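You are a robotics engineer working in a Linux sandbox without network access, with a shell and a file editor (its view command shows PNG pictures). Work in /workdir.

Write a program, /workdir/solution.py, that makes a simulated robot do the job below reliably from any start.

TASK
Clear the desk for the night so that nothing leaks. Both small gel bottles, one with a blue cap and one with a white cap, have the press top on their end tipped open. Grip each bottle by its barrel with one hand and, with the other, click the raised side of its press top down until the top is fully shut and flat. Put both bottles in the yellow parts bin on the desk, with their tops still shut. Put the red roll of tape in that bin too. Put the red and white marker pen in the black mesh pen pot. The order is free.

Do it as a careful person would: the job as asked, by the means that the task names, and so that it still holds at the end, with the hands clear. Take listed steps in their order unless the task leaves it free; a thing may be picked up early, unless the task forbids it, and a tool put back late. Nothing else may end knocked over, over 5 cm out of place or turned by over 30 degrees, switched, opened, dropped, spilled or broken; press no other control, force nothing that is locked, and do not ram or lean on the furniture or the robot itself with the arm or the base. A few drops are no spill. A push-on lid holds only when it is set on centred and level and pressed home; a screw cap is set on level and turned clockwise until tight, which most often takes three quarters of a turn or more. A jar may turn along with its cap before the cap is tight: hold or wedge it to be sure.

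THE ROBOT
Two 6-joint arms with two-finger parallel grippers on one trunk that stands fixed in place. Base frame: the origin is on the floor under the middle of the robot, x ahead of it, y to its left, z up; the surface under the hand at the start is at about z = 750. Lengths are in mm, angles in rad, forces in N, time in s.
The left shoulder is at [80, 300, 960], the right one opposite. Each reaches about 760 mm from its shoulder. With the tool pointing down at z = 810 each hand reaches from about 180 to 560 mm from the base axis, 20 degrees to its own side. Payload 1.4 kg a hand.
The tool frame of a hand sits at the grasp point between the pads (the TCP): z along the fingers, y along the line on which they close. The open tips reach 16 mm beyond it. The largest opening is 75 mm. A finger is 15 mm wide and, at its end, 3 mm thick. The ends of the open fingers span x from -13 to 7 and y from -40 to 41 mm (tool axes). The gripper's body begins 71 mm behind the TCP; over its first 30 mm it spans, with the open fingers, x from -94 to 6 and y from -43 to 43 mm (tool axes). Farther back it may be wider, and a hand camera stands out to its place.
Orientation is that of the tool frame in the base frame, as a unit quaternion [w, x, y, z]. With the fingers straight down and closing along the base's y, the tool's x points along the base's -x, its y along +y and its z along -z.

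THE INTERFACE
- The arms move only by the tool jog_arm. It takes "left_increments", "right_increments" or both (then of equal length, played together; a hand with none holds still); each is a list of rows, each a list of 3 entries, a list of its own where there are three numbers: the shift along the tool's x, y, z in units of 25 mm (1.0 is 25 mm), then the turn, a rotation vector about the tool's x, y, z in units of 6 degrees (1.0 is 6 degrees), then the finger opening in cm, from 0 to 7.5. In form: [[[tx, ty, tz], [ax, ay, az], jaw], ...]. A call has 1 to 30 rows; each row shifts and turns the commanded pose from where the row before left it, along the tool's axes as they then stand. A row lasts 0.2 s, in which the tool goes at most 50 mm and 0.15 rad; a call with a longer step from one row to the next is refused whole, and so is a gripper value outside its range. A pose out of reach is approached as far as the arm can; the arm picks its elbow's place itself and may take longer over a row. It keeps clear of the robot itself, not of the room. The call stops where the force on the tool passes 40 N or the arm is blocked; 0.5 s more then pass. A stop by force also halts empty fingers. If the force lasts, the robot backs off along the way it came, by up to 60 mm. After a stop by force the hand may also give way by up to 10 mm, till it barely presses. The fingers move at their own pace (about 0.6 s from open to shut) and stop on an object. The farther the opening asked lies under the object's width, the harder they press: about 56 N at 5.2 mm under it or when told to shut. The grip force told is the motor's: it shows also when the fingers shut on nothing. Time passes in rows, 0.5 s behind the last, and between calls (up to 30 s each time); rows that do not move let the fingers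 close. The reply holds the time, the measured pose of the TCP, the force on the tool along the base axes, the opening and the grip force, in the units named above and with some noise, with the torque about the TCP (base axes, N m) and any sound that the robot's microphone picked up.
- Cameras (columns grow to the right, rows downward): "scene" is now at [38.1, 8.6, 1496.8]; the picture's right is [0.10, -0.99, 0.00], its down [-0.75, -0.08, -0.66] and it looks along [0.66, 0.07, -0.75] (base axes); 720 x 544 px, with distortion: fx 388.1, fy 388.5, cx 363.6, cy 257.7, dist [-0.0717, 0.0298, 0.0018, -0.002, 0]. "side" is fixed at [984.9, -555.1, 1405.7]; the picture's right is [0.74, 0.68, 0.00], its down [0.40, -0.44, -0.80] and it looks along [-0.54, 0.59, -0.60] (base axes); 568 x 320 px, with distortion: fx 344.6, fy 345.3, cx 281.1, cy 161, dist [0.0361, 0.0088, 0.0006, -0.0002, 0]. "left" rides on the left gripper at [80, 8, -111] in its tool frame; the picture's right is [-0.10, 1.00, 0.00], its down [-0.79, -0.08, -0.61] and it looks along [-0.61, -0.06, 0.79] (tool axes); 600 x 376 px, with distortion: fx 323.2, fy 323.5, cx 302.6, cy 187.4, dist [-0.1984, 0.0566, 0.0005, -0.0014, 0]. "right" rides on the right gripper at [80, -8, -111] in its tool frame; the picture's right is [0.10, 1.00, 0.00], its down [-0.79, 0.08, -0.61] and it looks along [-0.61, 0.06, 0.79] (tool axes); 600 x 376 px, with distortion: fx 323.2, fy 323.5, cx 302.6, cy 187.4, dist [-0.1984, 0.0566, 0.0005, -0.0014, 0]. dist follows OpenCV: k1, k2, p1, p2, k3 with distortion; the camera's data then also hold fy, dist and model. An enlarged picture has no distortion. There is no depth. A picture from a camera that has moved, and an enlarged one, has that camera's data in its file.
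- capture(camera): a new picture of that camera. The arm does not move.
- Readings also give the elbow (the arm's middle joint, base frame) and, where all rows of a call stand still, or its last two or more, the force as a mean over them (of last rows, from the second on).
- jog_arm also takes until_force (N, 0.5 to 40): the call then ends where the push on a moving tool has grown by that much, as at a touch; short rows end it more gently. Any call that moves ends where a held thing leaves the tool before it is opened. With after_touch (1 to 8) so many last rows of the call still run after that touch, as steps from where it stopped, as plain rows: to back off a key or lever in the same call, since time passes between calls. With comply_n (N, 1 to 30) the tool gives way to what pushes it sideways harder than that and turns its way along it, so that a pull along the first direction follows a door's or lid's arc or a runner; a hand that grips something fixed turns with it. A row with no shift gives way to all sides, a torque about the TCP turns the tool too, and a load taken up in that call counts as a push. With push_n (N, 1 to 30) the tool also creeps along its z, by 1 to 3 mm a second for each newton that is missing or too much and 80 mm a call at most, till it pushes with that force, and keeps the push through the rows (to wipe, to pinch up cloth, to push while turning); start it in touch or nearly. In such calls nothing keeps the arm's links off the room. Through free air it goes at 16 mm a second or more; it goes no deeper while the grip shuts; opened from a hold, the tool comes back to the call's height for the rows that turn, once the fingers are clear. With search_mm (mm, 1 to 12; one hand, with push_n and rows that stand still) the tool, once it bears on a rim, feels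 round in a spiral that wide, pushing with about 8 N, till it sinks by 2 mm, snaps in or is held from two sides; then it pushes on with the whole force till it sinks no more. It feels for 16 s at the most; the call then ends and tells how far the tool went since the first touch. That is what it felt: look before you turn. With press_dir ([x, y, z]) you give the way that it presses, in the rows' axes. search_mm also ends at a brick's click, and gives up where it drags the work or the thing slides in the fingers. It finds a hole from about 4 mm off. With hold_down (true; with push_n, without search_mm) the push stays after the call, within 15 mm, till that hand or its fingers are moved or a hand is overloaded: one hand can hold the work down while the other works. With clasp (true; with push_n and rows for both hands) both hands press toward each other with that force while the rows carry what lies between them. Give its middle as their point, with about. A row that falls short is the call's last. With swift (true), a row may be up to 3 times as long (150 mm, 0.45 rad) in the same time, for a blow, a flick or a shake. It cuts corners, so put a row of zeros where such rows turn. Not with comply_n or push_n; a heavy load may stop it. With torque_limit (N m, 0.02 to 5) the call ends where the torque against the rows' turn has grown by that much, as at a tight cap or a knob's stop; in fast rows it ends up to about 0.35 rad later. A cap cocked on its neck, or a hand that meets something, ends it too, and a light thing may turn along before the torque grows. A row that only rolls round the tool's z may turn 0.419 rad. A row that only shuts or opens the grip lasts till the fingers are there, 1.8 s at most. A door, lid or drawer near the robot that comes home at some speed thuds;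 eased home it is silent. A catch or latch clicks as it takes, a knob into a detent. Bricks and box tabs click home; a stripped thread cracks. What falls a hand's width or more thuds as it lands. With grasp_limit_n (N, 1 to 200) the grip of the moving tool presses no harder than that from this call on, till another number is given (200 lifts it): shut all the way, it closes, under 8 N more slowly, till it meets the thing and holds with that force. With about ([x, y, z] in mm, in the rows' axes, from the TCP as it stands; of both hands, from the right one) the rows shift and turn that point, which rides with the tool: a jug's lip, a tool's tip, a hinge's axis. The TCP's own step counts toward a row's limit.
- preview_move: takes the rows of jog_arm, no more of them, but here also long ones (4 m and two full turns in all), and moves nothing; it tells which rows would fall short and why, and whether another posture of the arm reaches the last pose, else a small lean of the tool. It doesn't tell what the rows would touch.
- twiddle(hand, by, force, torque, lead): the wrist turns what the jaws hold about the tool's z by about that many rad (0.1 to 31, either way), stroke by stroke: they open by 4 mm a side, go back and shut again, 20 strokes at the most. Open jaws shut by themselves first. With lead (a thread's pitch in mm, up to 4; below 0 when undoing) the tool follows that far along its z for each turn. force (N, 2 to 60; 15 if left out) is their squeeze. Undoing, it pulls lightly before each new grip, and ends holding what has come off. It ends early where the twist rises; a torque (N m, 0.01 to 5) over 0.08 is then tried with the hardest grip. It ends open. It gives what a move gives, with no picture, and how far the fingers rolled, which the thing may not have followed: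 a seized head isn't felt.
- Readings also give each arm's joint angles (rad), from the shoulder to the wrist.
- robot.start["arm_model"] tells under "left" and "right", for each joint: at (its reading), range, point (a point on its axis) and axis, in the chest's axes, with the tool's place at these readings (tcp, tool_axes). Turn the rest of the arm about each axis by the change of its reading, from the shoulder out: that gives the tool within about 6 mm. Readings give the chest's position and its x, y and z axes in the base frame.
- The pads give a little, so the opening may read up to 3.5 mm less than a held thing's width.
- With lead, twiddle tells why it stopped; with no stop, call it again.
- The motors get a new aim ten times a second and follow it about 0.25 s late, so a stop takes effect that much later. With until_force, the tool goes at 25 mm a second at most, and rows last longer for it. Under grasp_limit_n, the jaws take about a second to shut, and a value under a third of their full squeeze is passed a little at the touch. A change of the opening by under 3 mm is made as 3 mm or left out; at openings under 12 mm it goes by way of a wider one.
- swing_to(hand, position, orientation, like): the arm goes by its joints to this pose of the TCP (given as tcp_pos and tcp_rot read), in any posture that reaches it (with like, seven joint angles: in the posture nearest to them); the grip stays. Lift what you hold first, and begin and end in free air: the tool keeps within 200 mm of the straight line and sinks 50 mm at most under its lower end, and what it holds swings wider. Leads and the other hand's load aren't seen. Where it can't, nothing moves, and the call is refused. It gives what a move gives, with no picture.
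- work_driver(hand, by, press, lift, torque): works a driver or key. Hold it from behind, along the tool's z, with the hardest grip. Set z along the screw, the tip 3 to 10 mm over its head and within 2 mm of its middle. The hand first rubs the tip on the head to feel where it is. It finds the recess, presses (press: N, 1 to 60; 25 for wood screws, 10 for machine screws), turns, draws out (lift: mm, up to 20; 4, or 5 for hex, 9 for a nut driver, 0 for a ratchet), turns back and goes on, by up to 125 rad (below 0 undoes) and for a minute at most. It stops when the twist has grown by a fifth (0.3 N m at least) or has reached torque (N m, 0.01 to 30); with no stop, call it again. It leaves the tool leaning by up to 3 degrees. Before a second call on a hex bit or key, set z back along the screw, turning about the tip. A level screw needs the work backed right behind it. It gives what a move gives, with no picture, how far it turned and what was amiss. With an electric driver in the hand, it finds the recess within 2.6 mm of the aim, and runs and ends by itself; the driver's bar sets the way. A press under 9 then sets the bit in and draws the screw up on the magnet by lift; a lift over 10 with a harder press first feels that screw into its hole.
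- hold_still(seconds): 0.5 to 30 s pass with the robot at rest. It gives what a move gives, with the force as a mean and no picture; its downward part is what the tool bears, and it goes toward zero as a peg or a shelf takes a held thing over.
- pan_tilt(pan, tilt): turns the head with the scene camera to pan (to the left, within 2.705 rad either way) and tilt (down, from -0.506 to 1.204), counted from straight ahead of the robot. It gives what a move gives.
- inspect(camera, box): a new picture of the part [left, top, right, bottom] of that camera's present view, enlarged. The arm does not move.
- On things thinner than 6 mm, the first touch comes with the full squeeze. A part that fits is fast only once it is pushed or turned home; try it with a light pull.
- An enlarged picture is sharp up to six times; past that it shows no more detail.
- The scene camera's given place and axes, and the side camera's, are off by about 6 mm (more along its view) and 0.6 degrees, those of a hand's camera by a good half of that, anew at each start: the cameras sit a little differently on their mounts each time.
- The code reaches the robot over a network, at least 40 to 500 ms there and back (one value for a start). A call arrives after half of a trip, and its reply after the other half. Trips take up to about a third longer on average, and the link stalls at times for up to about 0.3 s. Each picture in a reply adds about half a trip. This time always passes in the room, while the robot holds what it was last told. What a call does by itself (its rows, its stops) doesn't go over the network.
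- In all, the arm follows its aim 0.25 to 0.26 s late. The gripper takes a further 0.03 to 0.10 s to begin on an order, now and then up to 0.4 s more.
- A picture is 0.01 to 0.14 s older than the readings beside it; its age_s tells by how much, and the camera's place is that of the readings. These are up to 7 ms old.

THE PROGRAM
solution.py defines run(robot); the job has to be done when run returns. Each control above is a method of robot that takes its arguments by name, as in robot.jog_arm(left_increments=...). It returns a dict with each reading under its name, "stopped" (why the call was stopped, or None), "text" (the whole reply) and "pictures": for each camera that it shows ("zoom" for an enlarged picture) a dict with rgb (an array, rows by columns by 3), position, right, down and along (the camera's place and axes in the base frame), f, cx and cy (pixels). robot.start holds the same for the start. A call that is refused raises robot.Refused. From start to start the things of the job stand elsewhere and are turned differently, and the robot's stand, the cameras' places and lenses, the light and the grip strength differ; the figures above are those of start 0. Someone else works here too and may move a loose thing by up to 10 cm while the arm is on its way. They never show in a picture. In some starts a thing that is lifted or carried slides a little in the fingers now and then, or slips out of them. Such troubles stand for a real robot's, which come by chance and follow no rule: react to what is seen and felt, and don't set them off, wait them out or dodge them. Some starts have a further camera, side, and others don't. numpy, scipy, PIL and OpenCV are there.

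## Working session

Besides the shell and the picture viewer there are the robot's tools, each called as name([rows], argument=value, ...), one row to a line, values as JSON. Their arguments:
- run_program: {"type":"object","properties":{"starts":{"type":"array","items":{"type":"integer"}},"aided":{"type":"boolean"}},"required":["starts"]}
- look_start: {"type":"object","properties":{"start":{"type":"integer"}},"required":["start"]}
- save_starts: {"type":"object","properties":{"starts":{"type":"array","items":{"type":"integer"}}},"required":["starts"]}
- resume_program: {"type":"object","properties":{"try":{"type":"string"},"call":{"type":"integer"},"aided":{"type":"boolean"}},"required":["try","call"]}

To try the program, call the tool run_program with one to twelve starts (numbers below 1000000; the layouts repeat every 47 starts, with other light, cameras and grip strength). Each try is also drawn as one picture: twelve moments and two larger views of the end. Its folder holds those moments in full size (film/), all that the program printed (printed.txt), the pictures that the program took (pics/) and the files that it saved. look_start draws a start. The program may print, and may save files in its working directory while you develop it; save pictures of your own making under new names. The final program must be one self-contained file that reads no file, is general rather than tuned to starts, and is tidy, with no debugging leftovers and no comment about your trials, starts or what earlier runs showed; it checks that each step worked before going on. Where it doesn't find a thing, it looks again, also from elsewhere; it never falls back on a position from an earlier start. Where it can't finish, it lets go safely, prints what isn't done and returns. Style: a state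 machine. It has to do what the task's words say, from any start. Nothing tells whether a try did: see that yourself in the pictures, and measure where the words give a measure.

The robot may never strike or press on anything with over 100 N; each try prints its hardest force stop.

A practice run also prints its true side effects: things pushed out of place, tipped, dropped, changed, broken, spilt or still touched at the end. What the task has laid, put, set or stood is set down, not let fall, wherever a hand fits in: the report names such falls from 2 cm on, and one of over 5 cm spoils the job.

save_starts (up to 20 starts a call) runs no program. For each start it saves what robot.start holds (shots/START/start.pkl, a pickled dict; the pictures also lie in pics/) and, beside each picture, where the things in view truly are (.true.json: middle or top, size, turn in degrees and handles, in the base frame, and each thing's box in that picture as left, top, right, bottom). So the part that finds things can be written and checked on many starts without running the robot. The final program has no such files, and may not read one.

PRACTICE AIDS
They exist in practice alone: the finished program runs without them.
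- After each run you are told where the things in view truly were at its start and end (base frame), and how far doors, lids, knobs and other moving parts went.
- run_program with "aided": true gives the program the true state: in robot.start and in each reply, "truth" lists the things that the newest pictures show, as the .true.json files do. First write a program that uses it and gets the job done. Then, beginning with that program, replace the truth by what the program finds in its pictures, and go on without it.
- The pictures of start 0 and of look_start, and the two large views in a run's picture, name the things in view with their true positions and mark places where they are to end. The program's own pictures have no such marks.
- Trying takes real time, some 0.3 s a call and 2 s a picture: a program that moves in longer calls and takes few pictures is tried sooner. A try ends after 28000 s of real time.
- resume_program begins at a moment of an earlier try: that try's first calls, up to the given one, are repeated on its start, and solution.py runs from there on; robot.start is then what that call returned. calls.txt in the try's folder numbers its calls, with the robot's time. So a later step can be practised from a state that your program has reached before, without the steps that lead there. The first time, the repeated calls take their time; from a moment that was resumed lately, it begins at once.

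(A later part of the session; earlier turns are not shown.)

```bash
cd /workdir && cut -c1-220 runs/021_start6/log.txt
```

```text
[0-9 t9 cpu8] survey bl:6,3/97(0.00) wh:7,4/129(0.00) ta:6,4 ma:9,5/-0 po:-2,0 bi:-7,-3/-0
[9-25 t55 cpu2] calibrate bl:-6,-5/7(0.12) wh:-1,-2/-1(0.39) ta:-1,-1 ma:-1,-1/-1 po:-3,-7 bi:-10,-11/-0
[25-32 t55 cpu7] review bl:-19,-9/7(0.24) wh:-2,-3/-1(0.45) ta:-13,-8 ma:-15,-9/-1 po:-9,-10 bi:-16,-13/-0
[32-32 t55 cpu14] choose Slide left rim bin cost 99 at [796.5 253.2] -> [705. 195.]
[32-36 t82 cpu1] approach bl:-16,-11/27(0.25) wh:-3,-4/-1(0.45) ta:-14,-9 ma:-14,-10/-1 po:-11,-10 bi:-15,-13/-0 w43.9
[36-46 t92 cpu0] grip bl:-16,-11/27(0.25) wh:-3,-4/-1(0.45) ta:-14,-9 ma:-14,-10/-1 po:-11,-10 bi:6,-18,z-8/-14 w4.8
[46-55 t102 cpu0] slide bl:-16,-11/27(0.25) wh:-3,-4/-1(0.45) ta:-14,-9 ma:-14,-10/-1 po:-11,-10 bi:-23,-11/5 w29.8
[55-60 t108 cpu5] review bl:-16,-12/27(0.37) wh:-14,-9/129(0.00) ta:-14,-9 ma:-14,-10/-1 po:-12,-10 bi:-18,-15/-1 w29.8
[60-60 t108 cpu0] choose 
[60-61 t108 cpu0] read_labels bl:-17,-12/27(0.37) wh:-14,-9/-31(0.17) ta:-14,-9 ma:-14,-10/-1 po:-12,-10 bi:-18,-15/-1
[61-61 t108 cpu0] choose 
[61-66 t118 cpu1] read_labels bl:-17,-12/27(0.37) wh:-14,-9/-21(0.49) ta:-14,-9 ma:-14,-11/-1 po:-12,-11 bi:-18,-14/-1
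[66-69 t124 cpu0] review bl:-17,-12/17(0.38) wh:-14,-9/-21(0.59) ta:-14,-9 ma:-14,-10/-1 po:-12,-11 bi:-18,-14/-1
[69-69 t124 cpu7] choose Move left wall tape cost 127 at [459.1 200.2] -> OnDesk [462.3 190.1 759.5]
[69-74 t135 cpu1] approach bl:-16,-10/17(0.38) wh:-13,-8/-21(0.97) ta:-13,-8 ma:-13,-9/-1 po:-12,-9 bi:-17,-12/-0 w39.8
[74-78 t141 cpu1] review bl:-16,-10/17(0.48) wh:-13,-8/-21(1.25) ta:-13,-8 ma:-14,-9/-1 po:-12,-9 bi:-17,-12/-0 w39.8
[78-78 t141 cpu2] choose Move left wall tape cost 74 at [459.5 201.2] -> InBin [705.  205.1 771.2]
[78-81 t147 cpu0] approach bl:-16,-9/17(0.48) wh:-12,-7/-21(1.74) ta:-11,-6 ma:-13,-8/-1 po:-11,-9 bi:-16,-12/-1 w39.8
[81-90 t156 cpu0] grip bl:-16,-9/17(0.48) wh:-12,-7/-21(1.74) ma:-13,-8/-1 po:-11,-9 bi:-16,-12/-1 w14.8
[90-93 t162 cpu1] transport bl:-15,-8/17(0.48) wh:-12,-6/-21(1.74) ma:-13,-7/-1 po:-11,-8 bi:-15,-10/-0 w14.5
[93-110 t177 cpu0] set_down bl:-15,-8/17(0.48) wh:-12,-6/-21(1.74) ta:-8,-10 ma:-13,-7/-1 po:-11,-8 bi:-15,-10/-0 w34.5
[110-111 t177 cpu0] confirm bl:-15,-8/17(0.48) wh:-12,-6/-21(1.74) ta:-5,-14 ma:-12,-7/-1 po:-11,-7 bi:-15,-10/-0 w34.5
[111-114 t182 cpu1] review bl:-15,-8/17(0.58) wh:-12,-6/-21(1.82) ta:-7,-12 ma:-12,-7/-1 po:-11,-7 bi:-15,-10/-0 w34.5
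[114-114 t182 cpu6] choose Move left cap white bottle cost 42 at [526.1 148.7] -> OnDesk [469.8 172.  794.5]
[114-117 t192 cpu0] approach bl:-15,-8/17(1.01) wh:-11,-7/-21(2.02) ta:-6,-12 ma:-11,-7/-1 po:-10,-8 bi:-14,-10/-1 w47.5
[117-127 t202 cpu0] grip bl:-15,-8/17(1.01) ta:-6,-12 ma:-11,-7/-1 po:-10,-8 bi:-14,-10/-1 w22.6
[127-130 t206 cpu0] transport bl:-14,-9/17(1.01) ta:-5,-11 ma:-11,-8/-1 po:-8,-8 bi:-13,-11/-1 w22.6
[130-140 t215 cpu0] set_down bl:-14,-9/17(1.01) wh:-9,-6/-22(2.02) ta:-5,-11 ma:-11,-8/-1 po:-8,-8 bi:-13,-11/-1 w37.6
[140-141 t215 cpu0] confirm bl:-14,-9/17(1.01) wh:-8,-4/-22(2.19) ta:-5,-11 ma:-11,-8/-1 po:-8,-8 bi:-13,-11/-1 w37.6
[141-144 t220 cpu0] review bl:-14,-9/17(1.06) wh:-9,-4/-22(2.27) ta:-5,-11 ma:-11,-8/-1 po:-8,-8 bi:-13,-11/-1 w37.6
[144-144 t220 cpu3] choose Station left barrel white bottle cost 17 at [471.3 173.6]
[144-147 t228 cpu0] approach bl:-13,-10/17(1.06) wh:-8,-4/-22(2.26) ta:-5,-10 ma:-10,-8/-1 po:-7,-8 bi:-11,-11/-1 w47.7
[147-154 t236 cpu0] grip bl:-13,-10/17(1.06) wh:-8,-4/-21(2.26) ta:-5,-10 ma:-10,-8/-1 po:-7,-8 bi:-11,-11/-1 w26.2
      [173] stopped: stopped in row 3 (right hand): the arm was blocked; the commanded pose is now the measured one
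[154-174 t260 cpu0] press bl:-14,-10/17(1.06) wh:-11,-5/-21(2.81) ta:-5,-10 ma:-11,-8/-1 po:-7,-8 bi:-11,-11/-1 w26.2
trouble: the right arm was stopped: stopped in row 3 (right hand): the arm was blocked; the commanded pose is now the measured one
[174-190 t284 cpu1] recover bl:-14,-10/17(1.06) wh:-10,-4/-20(2.81) ta:-5,-10 ma:-11,-8/-1 po:-7,-8 bi:-11,-11/-1
[190-192 t284 cpu4] review bl:-14,-10/7(0.94) wh:-9,-5/60(0.00) ta:-5,-10 ma:-11,-8/-1 po:-8,-8 bi:-12,-11/-1
[192-192 t284 cpu0] choose 
[192-193 t284 cpu0] read_labels bl:-14,-10/7(0.94) wh:-12,-6/10(0.24) ta:-5,-10 ma:-11,-8/-1 po:-8,-8 bi:-12,-11/-1
[193-193 t284 cpu5] choose Move left cap white bottle cost 36 at [467.9 172.5] -> OnDesk [472.2 172.  794.5]
[193-196 t298 cpu0] approach bl:-14,-10/7(0.94) wh:-11,-5/10(0.40) ta:-6,-10 ma:-11,-8/-1 po:-8,-8 bi:-12,-11/-1 w48.1
[196-205 t307 cpu0] grip bl:-14,-10/7(0.94) ta:-6,-10 ma:-11,-8/-1 po:-8,-8 bi:-12,-11/-1 w22.5
[205-208 t310 cpu0] transport bl:-14,-10/7(0.94) ta:-6,-10 ma:-11,-8/-1 po:-8,-8 bi:-12,-11/-1 w22.5
[208-218 t319 cpu0] set_down bl:-14,-10/7(0.94) wh:-9,-6/9(0.40) ta:-6,-10 ma:-11,-8/-1 po:-8,-8 bi:-12,-11/-1 w37.5
[218-219 t319 cpu0] confirm bl:-14,-10/7(0.94) wh:-10,-5/9(0.50) ta:-6,-10 ma:-11,-8/-1 po:-7,-8 bi:-12,-11/-1 w37.5
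[219-222 t324 cpu0] review bl:-14,-10/7(1.02) wh:-10,-5/9(0.55) ta:-6,-10 ma:-11,-8/-1 po:-8,-8 bi:-12,-11/-1 w37.5
[222-222 t324 cpu3] choose Station left barrel white bottle cost 17 at [470.3 172.6]
[222-225 t332 cpu0] approach bl:-14,-10/7(1.02) wh:-10,-5/9(0.57) ta:-6,-10 ma:-11,-8/-1 po:-7,-8 bi:-12,-11/-1 w47.5
[225-231 t339 cpu0] grip bl:-14,-10/7(1.02) wh:-9,-4/9(0.57) ta:-6,-10 ma:-11,-8/-1 po:-7,-8 bi:-12,-11/-1 w25.3
      [251] stopped: stopped in row 3 (right hand): the arm was blocked; the commanded pose is now the measured one
[231-252 t364 cpu0] press bl:-14,-10/7(1.02) wh:-12,-5/9(0.99) ta:-6,-10 ma:-11,-8/-1 po:-7,-8 bi:-12,-11/-1 w25.3
trouble: the right arm was stopped: stopped in row 3 (right hand): the arm was blocked; the commanded pose is now the measured one
[252-268 t387 cpu2] recover bl:-14,-10/7(1.02) wh:-11,-4/9(0.99) ta:-6,-10 ma:-11,-8/-1 po:-7,-8 bi:-12,-11/-1
[268-270 t387 cpu4] review bl:-14,-10/7(1.11) wh:-10,-4/89(0.00) ta:-6,-10 ma:-11,-8/-1 po:-8,-8 bi:-12,-11/-1
[270-270 t387 cpu0] choose 
[270-271 t387 cpu0] read_labels bl:-14,-9/7(1.11) wh:-10,-5/-11(0.18) ta:-7,-10 ma:-11,-8/-1 po:-8,-8 bi:-12,-11/-1
[271-271 t387 cpu0] choose 
[271-274 t396 cpu1] read_labels bl:-14,-9/7(1.11) wh:-10,-4/-11(0.21) ta:-6,-10 ma:-11,-8/-1 po:-8,-8 bi:-12,-11/-1
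[274-277 t400 cpu1] review bl:-14,-9/7(1.20) wh:-10,-4/-11(0.26) ta:-6,-10 ma:-11,-8/-1 po:-8,-8 bi:-12,-11/-1
[277-277 t400 cpu6] choose Station left barrel white bottle cost 54 at [469.4 172.7]
[277-280 t411 cpu0] approach bl:-14,-9/7(1.20) wh:-10,-4/-11(0.25) ta:-7,-9 ma:-11,-7/-1 po:-8,-8 bi:-12,-11/-1 w48.0
[280-286 t418 cpu0] grip bl:-14,-9/7(1.20) wh:-11,-4/-11(0.25) ta:-7,-9 ma:-11,-7/-1 po:-8,-8 bi:-12,-11/-1 w25.1
      [301] stopped: stopped in row 3 (right hand): the arm was blocked; the commanded pose is now the measured one
[286-302 t439 cpu0] press bl:-14,-9/7(1.20) wh:-10,-4/-11(1.11) ta:-7,-9 ma:-11,-7/-1 po:-8,-8 bi:-12,-11/-1 w25.1
trouble: the right arm was stopped: stopped in row 3 (right hand): the arm was blocked; the commanded pose is now the measured one
[302-318 t465 cpu4] recover bl:-14,-9/7(1.20) wh:-10,-4/-11(1.11) ta:-7,-9 ma:-11,-7/-1 po:-8,-8 bi:-12,-11/-1
[318-320 t465 cpu4] review bl:-14,-9/7(1.28) wh:-10,-5/89(0.00) ta:-7,-9 ma:-11,-7/-1 po:-8,-8 bi:-13,-11/-1
[320-320 t465 cpu0] choose 
[320-321 t465 cpu0] read_labels bl:-14,-9/7(1.28) wh:-10,-5/-11(0.19) ta:-8,-9 ma:-11,-7/-1 po:-8,-8 bi:-13,-11/-1
[321-321 t465 cpu0] choose 
[321-324 t475 cpu1] read_labels bl:-14,-9/7(1.28) wh:-10,-5/-11(0.43) ta:-8,-9 ma:-11,-7/-1 po:-8,-8 bi:-12,-11/-1
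[324-327 t481 cpu1] review bl:-14,-9/7(1.37) wh:-10,-5/-11(0.53) ta:-8,-9 ma:-11,-7/-1 po:-8,-8 bi:-13,-11/-1
[327-327 t481 cpu3] choose Station left barrel white bottle cost 50 at [469.4 171.8]
[327-330 t489 cpu0] approach bl:-14,-9/7(1.37) wh:-10,-5/-11(0.57) ta:-8,-9 ma:-11,-7/-1 po:-8,-8 bi:-13,-11/-1 w48.0
[330-336 t496 cpu0] grip bl:-14,-9/7(1.37) wh:-9,-5/-11(0.57) ta:-8,-9 ma:-11,-7/-1 po:-8,-8 bi:-13,-11/-1 w25.1
[336-386 t546 cpu1] press bl:-14,-9/7(1.37) wh:-11,-3/-10(0.00) ta:-8,-9 ma:-11,-7/-1 po:-8,-8 bi:-13,-11/-1 w24.9
trouble: the top of the white bottle did not click
[386-402 t570 cpu2] recover bl:-14,-9/7(1.37) wh:-9,1/-9(0.00) ta:-8,-9 ma:-11,-7/-1 po:-8,-8 bi:-13,-11/-1
[402-404 t570 cpu5] review bl:-14,-9/7(1.46) wh:-9,-4/91(0.00) ta:-8,-9 ma:-11,-7/-1 po:-8,-8 bi:-13,-11/-1
[404-404 t570 cpu0] choose 
[404-405 t570 cpu0] read_labels bl:-14,-9/7(1.46) wh:-9,-4/-9(0.19) ta:-8,-9 ma:-11,-7/-1 po:-8,-8 bi:-13,-11/-1
[405-405 t570 cpu0] choose 
[405-408 t579 cpu1] read_labels bl:-14,-9/7(1.46) wh:-9,-4/11(0.36) ta:-8,-9 ma:-11,-7/-1 po:-8,-8 bi:-13,-11/-1
[408-411 t583 cpu0] review bl:-14,-9/7(1.55) wh:-9,-4/11(0.39) ta:-8,-9 ma:-11,-7/-1 po:-8,-8 bi:-13,-11/-1
[411-411 t583 cpu3] choose Station left barrel white bottle cost 17 at [467.9 166.9]
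[411-414 t591 cpu0] approach bl:-14,-9/7(1.55) wh:-9,-4/11(0.55) ta:-8,-9 ma:-11,-7/-1 po:-8,-8 bi:-13,-11/-1 w47.9
[414-421 t599 cpu0] grip bl:-14,-9/7(1.55) wh:-13,-5/9(0.55) ta:-8,-9 ma:-11,-7/-1 po:-8,-8 bi:-13,-11/-1 w25.2
      [441] stopped: stopped in row 3 (right hand): the arm was blocked; the commanded pose is now the measured one
[421-442 t623 cpu0] press bl:-14,-9/7(1.55) wh:-11,-4/9(1.42) ta:-8,-9 ma:-11,-7/-2 po:-8,-8 bi:-13,-11/-1 w25.1
trouble: the right arm was stopped: stopped in row 3 (right hand): the arm was blocked; the commanded pose is now the measured one
[442-458 t647 cpu2] recover bl:-14,-9/7(1.55) wh:-11,-4/9(1.42) ta:-8,-9 ma:-11,-7/-2 po:-8,-8 bi:-13,-11/-1
[458-460 t647 cpu4] review bl:-14,-9/7(1.64) wh:-10,-5/89(0.00) ta:-8,-9 ma:-11,-8/-1 po:-8,-8 bi:-13,-11/-1
[460-460 t647 cpu0] choose 
[460-461 t647 cpu0] read_labels bl:-14,-9/7(1.64) wh:-10,-5/-11(0.18) ta:-8,-9 ma:-11,-7/-2 po:-8,-8 bi:-13,-11/-1
[461-461 t647 cpu0] choose 
[461-464 t658 cpu1] read_labels bl:-14,-9/7(1.64) wh:-10,-5/-11(0.27) ta:-8,-9 ma:-11,-7/-2 po:-8,-8 bi:-13,-11/-1
[464-467 t666 cpu1] review bl:-14,-9/7(1.72) wh:-10,-5/-11(0.32) ta:-8,-9 ma:-11,-7/-2 po:-8,-8 bi:-13,-11/-1
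[467-467 t666 cpu3] choose Station left barrel white bottle cost 49 at [472.2 167.2]
[467-470 t674 cpu0] approach bl:-14,-9/7(1.72) wh:-10,-5/-11(0.31) ta:-8,-9 ma:-11,-7/-2 po:-8,-8 bi:-13,-11/-1 w48.0
[470-476 t681 cpu0] grip bl:-14,-9/7(1.72) wh:-9,-5/-11(0.31) ta:-8,-9 ma:-11,-7/-2 po:-8,-8 bi:-13,-11/-1 w24.9
      [488] heard: click
[476-489 t697 cpu0] press bl:-14,-9/7(1.72) wh:-11,-3/-11 ta:-8,-9 ma:-11,-7/-2 po:-8,-8 bi:-13,-11/-1 w24.9
[489-498 t709 cpu0] let_go bl:-14,-9/7(1.72) wh:-11,-3/-10 ta:-8,-9 ma:-11,-7/-2 po:-8,-8 bi:-13,-11/-1 w47.9
[498-501 t714 cpu0] review bl:-14,-9/7(1.81) wh:-10,-5/-10 ta:-8,-9 ma:-11,-7/-2 po:-8,-8 bi:-13,-11/-1 w47.9
[501-501 t714 cpu1] choose Move left cap white bottle cost 26 at [471.3 166.5] -> InBin [678.4 261.2 798.5]
[501-504 t722 cpu0] approach bl:-15,-9/7(1.99) wh:-9,-5/-10 ta:-8,-9 ma:-11,-7/-2 po:-8,-8 bi:-13,-11/-1 w47.9
[504-512 t730 cpu0] grip bl:-15,-9/7(1.99) ta:-8,-9 ma:-11,-7/-2 po:-8,-8 bi:-13,-11/-1 w22.5
[512-516 t736 cpu1] transport bl:-15,-9/7(2.13) ta:-9,-9 ma:-11,-7/-2 po:-8,-8 bi:-13,-11/-1 w22.5
[516-534 t752 cpu0] set_down bl:-15,-9/7(2.13) wh:-7,-7 ta:-9,-9 ma:-11,-7/-2 po:-8,-8 bi:-13,-11/-1 w38.5
[534-538 t756 cpu1] confirm bl:-14,-9/7(2.13) wh:-10,-9 ta:-10,-9 ma:-11,-7/-2 po:-8,-8 bi:-13,-11/-1 w38.5
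[538-539 t756 cpu0] review bl:-14,-9/7(2.18) wh:-10,-9 ta:-10,-9 ma:-11,-7/-2 po:-8,-8 bi:-13,-11/-1 w38.5
[539-539 t756 cpu5] choose Move right cap blue bottle cost 61 at [691.5 -92.3] -> OnDesk [480.  172.  794.5]
[539-542 t767 cpu0] approach bl:-13,-6/7(2.17) wh:-10,-7 ta:-10,-6 ma:-10,-5/-1 po:-8,-5 bi:-12,-8/-1 w47.9
[542-552 t778 cpu0] grip wh:-10,-7 ta:-10,-6 ma:-10,-5/-1 po:-8,-5 bi:-12,-8/-1 w22.1
[552-555 t782 cpu1] transport wh:-9,-6 ta:-9,-6 ma:-9,-5/-1 po:-7,-5 bi:-12,-7/-1 w22.1
[555-567 t792 cpu0] set_down bl:-12,-10/8(2.17) wh:-9,-6 ta:-9,-6 ma:-9,-5/-1 po:-7,-5 bi:-12,-7/-1 w37.9
[567-568 t792 cpu0] confirm bl:-7,-4/8(2.16) wh:-10,-5 ta:-9,-5 ma:-9,-4/-1 po:-8,-4 bi:-12,-6/-0 w37.9
[568-571 t800 cpu1] review bl:-8,-3/8(2.22) wh:-9,-5 ta:-9,-5 ma:-9,-4/-1 po:-8,-4 bi:-12,-6/-0 w37.9
[571-571 t800 cpu5] choose Station left barrel blue bottle cost 18 at [486.5 181.5]
[571-574 t811 cpu0] approach bl:-7,-3/8(2.35) wh:-9,-5 ta:-9,-5 ma:-9,-4/-1 po:-8,-4 bi:-12,-6/-0 w47.5
[574-580 t818 cpu0] grip bl:-7,-3/8(2.35) wh:-9,-5 ta:-9,-5 ma:-9,-4/-1 po:-8,-4 bi:-12,-6/-0 w25.2
      [597] stopped: stopped in row 3 (right hand): the arm was blocked; the commanded pose is now the measured one
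[580-598 t840 cpu0] press bl:-10,-3/7(3.21) wh:-9,-5 ta:-9,-5 ma:-9,-4/-1 po:-8,-4 bi:-12,-6/-0 w25.2
trouble: the right arm was stopped: stopped in row 3 (right hand): the arm was blocked; the commanded pose is now the measured one
[598-614 t863 cpu1] recover bl:-9,-3/7(3.21) wh:-9,-5 ta:-9,-5 ma:-9,-4/-1 po:-8,-4 bi:-12,-6/-0
[614-616 t863 cpu4] review bl:-8,-3/85(0.00) wh:-9,-5 ta:-9,-5 ma:-9,-4/-1 po:-8,-4 bi:-12,-6/-0
[616-616 t863 cpu0] choose 
[616-617 t863 cpu0] read_labels bl:-8,-3/-5(0.20) wh:-9,-5 ta:-9,-5 ma:-9,-4/-1 po:-8,-4 bi:-12,-6/-0
[617-617 t863 cpu0] choose 
[617-620 t871 cpu1] read_labels bl:-8,-3/-5(0.24) wh:-9,-5 ta:-9,-5 ma:-9,-4/-1 po:-8,-4 bi:-12,-6/-0
[620-623 t876 cpu0] review bl:-8,-3/-5(0.30) wh:-9,-5 ta:-10,-5 ma:-9,-4/-1 po:-8,-4 bi:-12,-6/-0
[623-623 t876 cpu3] choose Station left barrel blue bottle cost 46 at [485.7 181.3]
[623-626 t886 cpu0] approach bl:-8,-3/-5(0.33) wh:-9,-5 ta:-9,-5 ma:-9,-4/-1 po:-8,-4 bi:-12,-6/-0 w48.0
[626-633 t894 cpu0] grip bl:-9,-3/-5(0.33) wh:-9,-5 ta:-9,-5 ma:-9,-4/-1 po:-8,-4 bi:-12,-6/-0 w24.6
      [647] heard: click
[633-648 t912 cpu0] press bl:-10,-3/-5 wh:-9,-4 ta:-9,-5 ma:-9,-4/-1 po:-8,-4 bi:-12,-6/-0 w24.6
[648-657 t925 cpu0] let_go bl:-11,-3/-5 wh:-9,-4 ta:-9,-5 ma:-9,-4/-1 po:-8,-4 bi:-12,-6/-0 w47.5
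[657-660 t932 cpu1] review bl:-10,-3/-5 wh:-9,-4 ta:-9,-5 ma:-9,-4/-1 po:-8,-4 bi:-12,-6/-0 w47.5
[660-660 t932 cpu1] choose Move left cap blue bottle cost 44 at [486.4 181. ] -> InBin [770.8 167.8 798.5]
[660-663 t937 cpu1] approach bl:-9,-3/-5 wh:-9,-4 ta:-10,-5 ma:-9,-4/-1 po:-8,-4 bi:-12,-6/-0 w47.5
[663-674 t948 cpu0] grip wh:-9,-4 ta:-10,-5 ma:-9,-4/-1 po:-8,-4 bi:-12,-6/-0 w22.5
[674-678 t952 cpu1] transport wh:-9,-4 ta:-10,-5 ma:-9,-4/-1 po:-8,-4 bi:-12,-6/-0 w22.3
[678-696 t969 cpu0] set_down bl:-7,-3 wh:-9,-4 ta:-10,-5 ma:-9,-4/-1 po:-8,-4 bi:-12,-6/-0 w38.5
[696-700 t974 cpu1] confirm bl:-13,-5 wh:-9,-4 ta:-10,-5 ma:-9,-4/-1 po:-8,-4 bi:-12,-6/-0 w38.5
[700-701 t974 cpu1] review bl:-13,-5 wh:-9,-4 ta:-10,-5 ma:-9,-4/-1 po:-8,-4 bi:-12,-6/-0 w38.5
[701-701 t974 cpu7] choose Slide left rim bin cost 170 at [715.3 195.2] -> [808.4 262.2]
[701-705 t987 cpu1] approach bl:-14,-5 wh:-9,-4 ta:-10,-5 ma:-9,-4/-1 po:-8,-4 bi:-12,-6/-0 w44.5
[705-711 t994 cpu0] grip bl:-13,-10 wh:-4,-7 ta:-9,-9 ma:-9,-4/-1 po:-8,-4 bi:-12,-11/-4 w3.3
[711-719 t1004 cpu0] slide bl:-10,-7 wh:-1,-6 ta:-6,-6 ma:-9,-4/-1 po:-105,-75 bi:-9,-7/-4 w30.3
[719-724 t1010 cpu1] review bl:-8,-6 wh:-11,-7 ta:-6,-6 ma:-9,-4/-1 po:-11,-6 bi:-11,-10/-1 w30.3
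[724-724 t1010 cpu3] choose Move left shaft marker cost 106 at [570.3  43.1] -> OnDesk [542.3  98.1 759. ]
[724-727 t1020 cpu0] approach bl:-8,-6 wh:-11,-7 ta:-6,-6 ma:-9,-4/-1 po:-11,-6 bi:-11,-10/-1 w42.3
[727-735 t1028 cpu0] grip bl:-8,-6 wh:-11,-7 ta:-6,-6 po:-11,-6 bi:-11,-10/-1 w15.9
[735-738 t1032 cpu0] transport bl:-8,-6 wh:-11,-7 ta:-6,-6 po:-11,-6 bi:-11,-10/-1 w15.8
[738-746 t1039 cpu0] set_down bl:-8,-6 wh:-11,-7 ta:-6,-6 ma:-10,-2/-1 po:-11,-6 bi:-11,-10/-1 w35.7
[746-747 t1039 cpu0] confirm bl:-8,-6 wh:-11,-7 ta:-6,-6 ma:-10,-4/-1 po:-11,-6 bi:-12,-10/-1 w35.7
[747-750 t1045 cpu1] review bl:-8,-6 wh:-11,-7 ta:-6,-6 ma:-9,-3/-1 po:-11,-6 bi:-12,-9/-1 w35.7
[750-750 t1045 cpu1] choose Move left shaft marker cost 53 at [545.1  96.8] -> InPot [705.2 413.  820.8]
[750-753 t1052 cpu0] approach bl:-8,-6 wh:-11,-7 ta:-6,-6 ma:-8,-3/-1 po:-11,-6 bi:-12,-9/-1 w41.7
[753-764 t1063 cpu0] grip bl:-8,-6 wh:-11,-7 ta:-6,-6 po:-11,-6 bi:-12,-9/-1 w19.3
[764-768 t1069 cpu1] transport bl:-9,-6 wh:-11,-7 ta:-6,-6 po:-11,-6 bi:-11,-9/-1 w19.3
[768-783 t1082 cpu0] set_down bl:-9,-6 wh:-11,-7 ta:-6,-6 ma:-12,-4 po:-11,-6 bi:-11,-9/-1 w36.3
[783-787 t1087 cpu1] confirm bl:-9,-6 wh:-12,-7 ta:-6,-6 ma:-13,-7 po:-11,-6 bi:-11,-9/-1 w36.3
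[787-788 t1087 cpu1] review bl:-8,-5 wh:-12,-7 ta:-6,-6 ma:-12,-7 po:-11,-6 bi:-12,-9/-1 w36.3
[788-788 t1087 cpu0] choose 
[788-788 t1087 cpu0] finish bl:-8,-5 wh:-12,-7 ta:-6,-6 ma:-12,-7 po:-11,-6 bi:-12,-9/-1
calls 788 pictures 120 clock 1087.2
```

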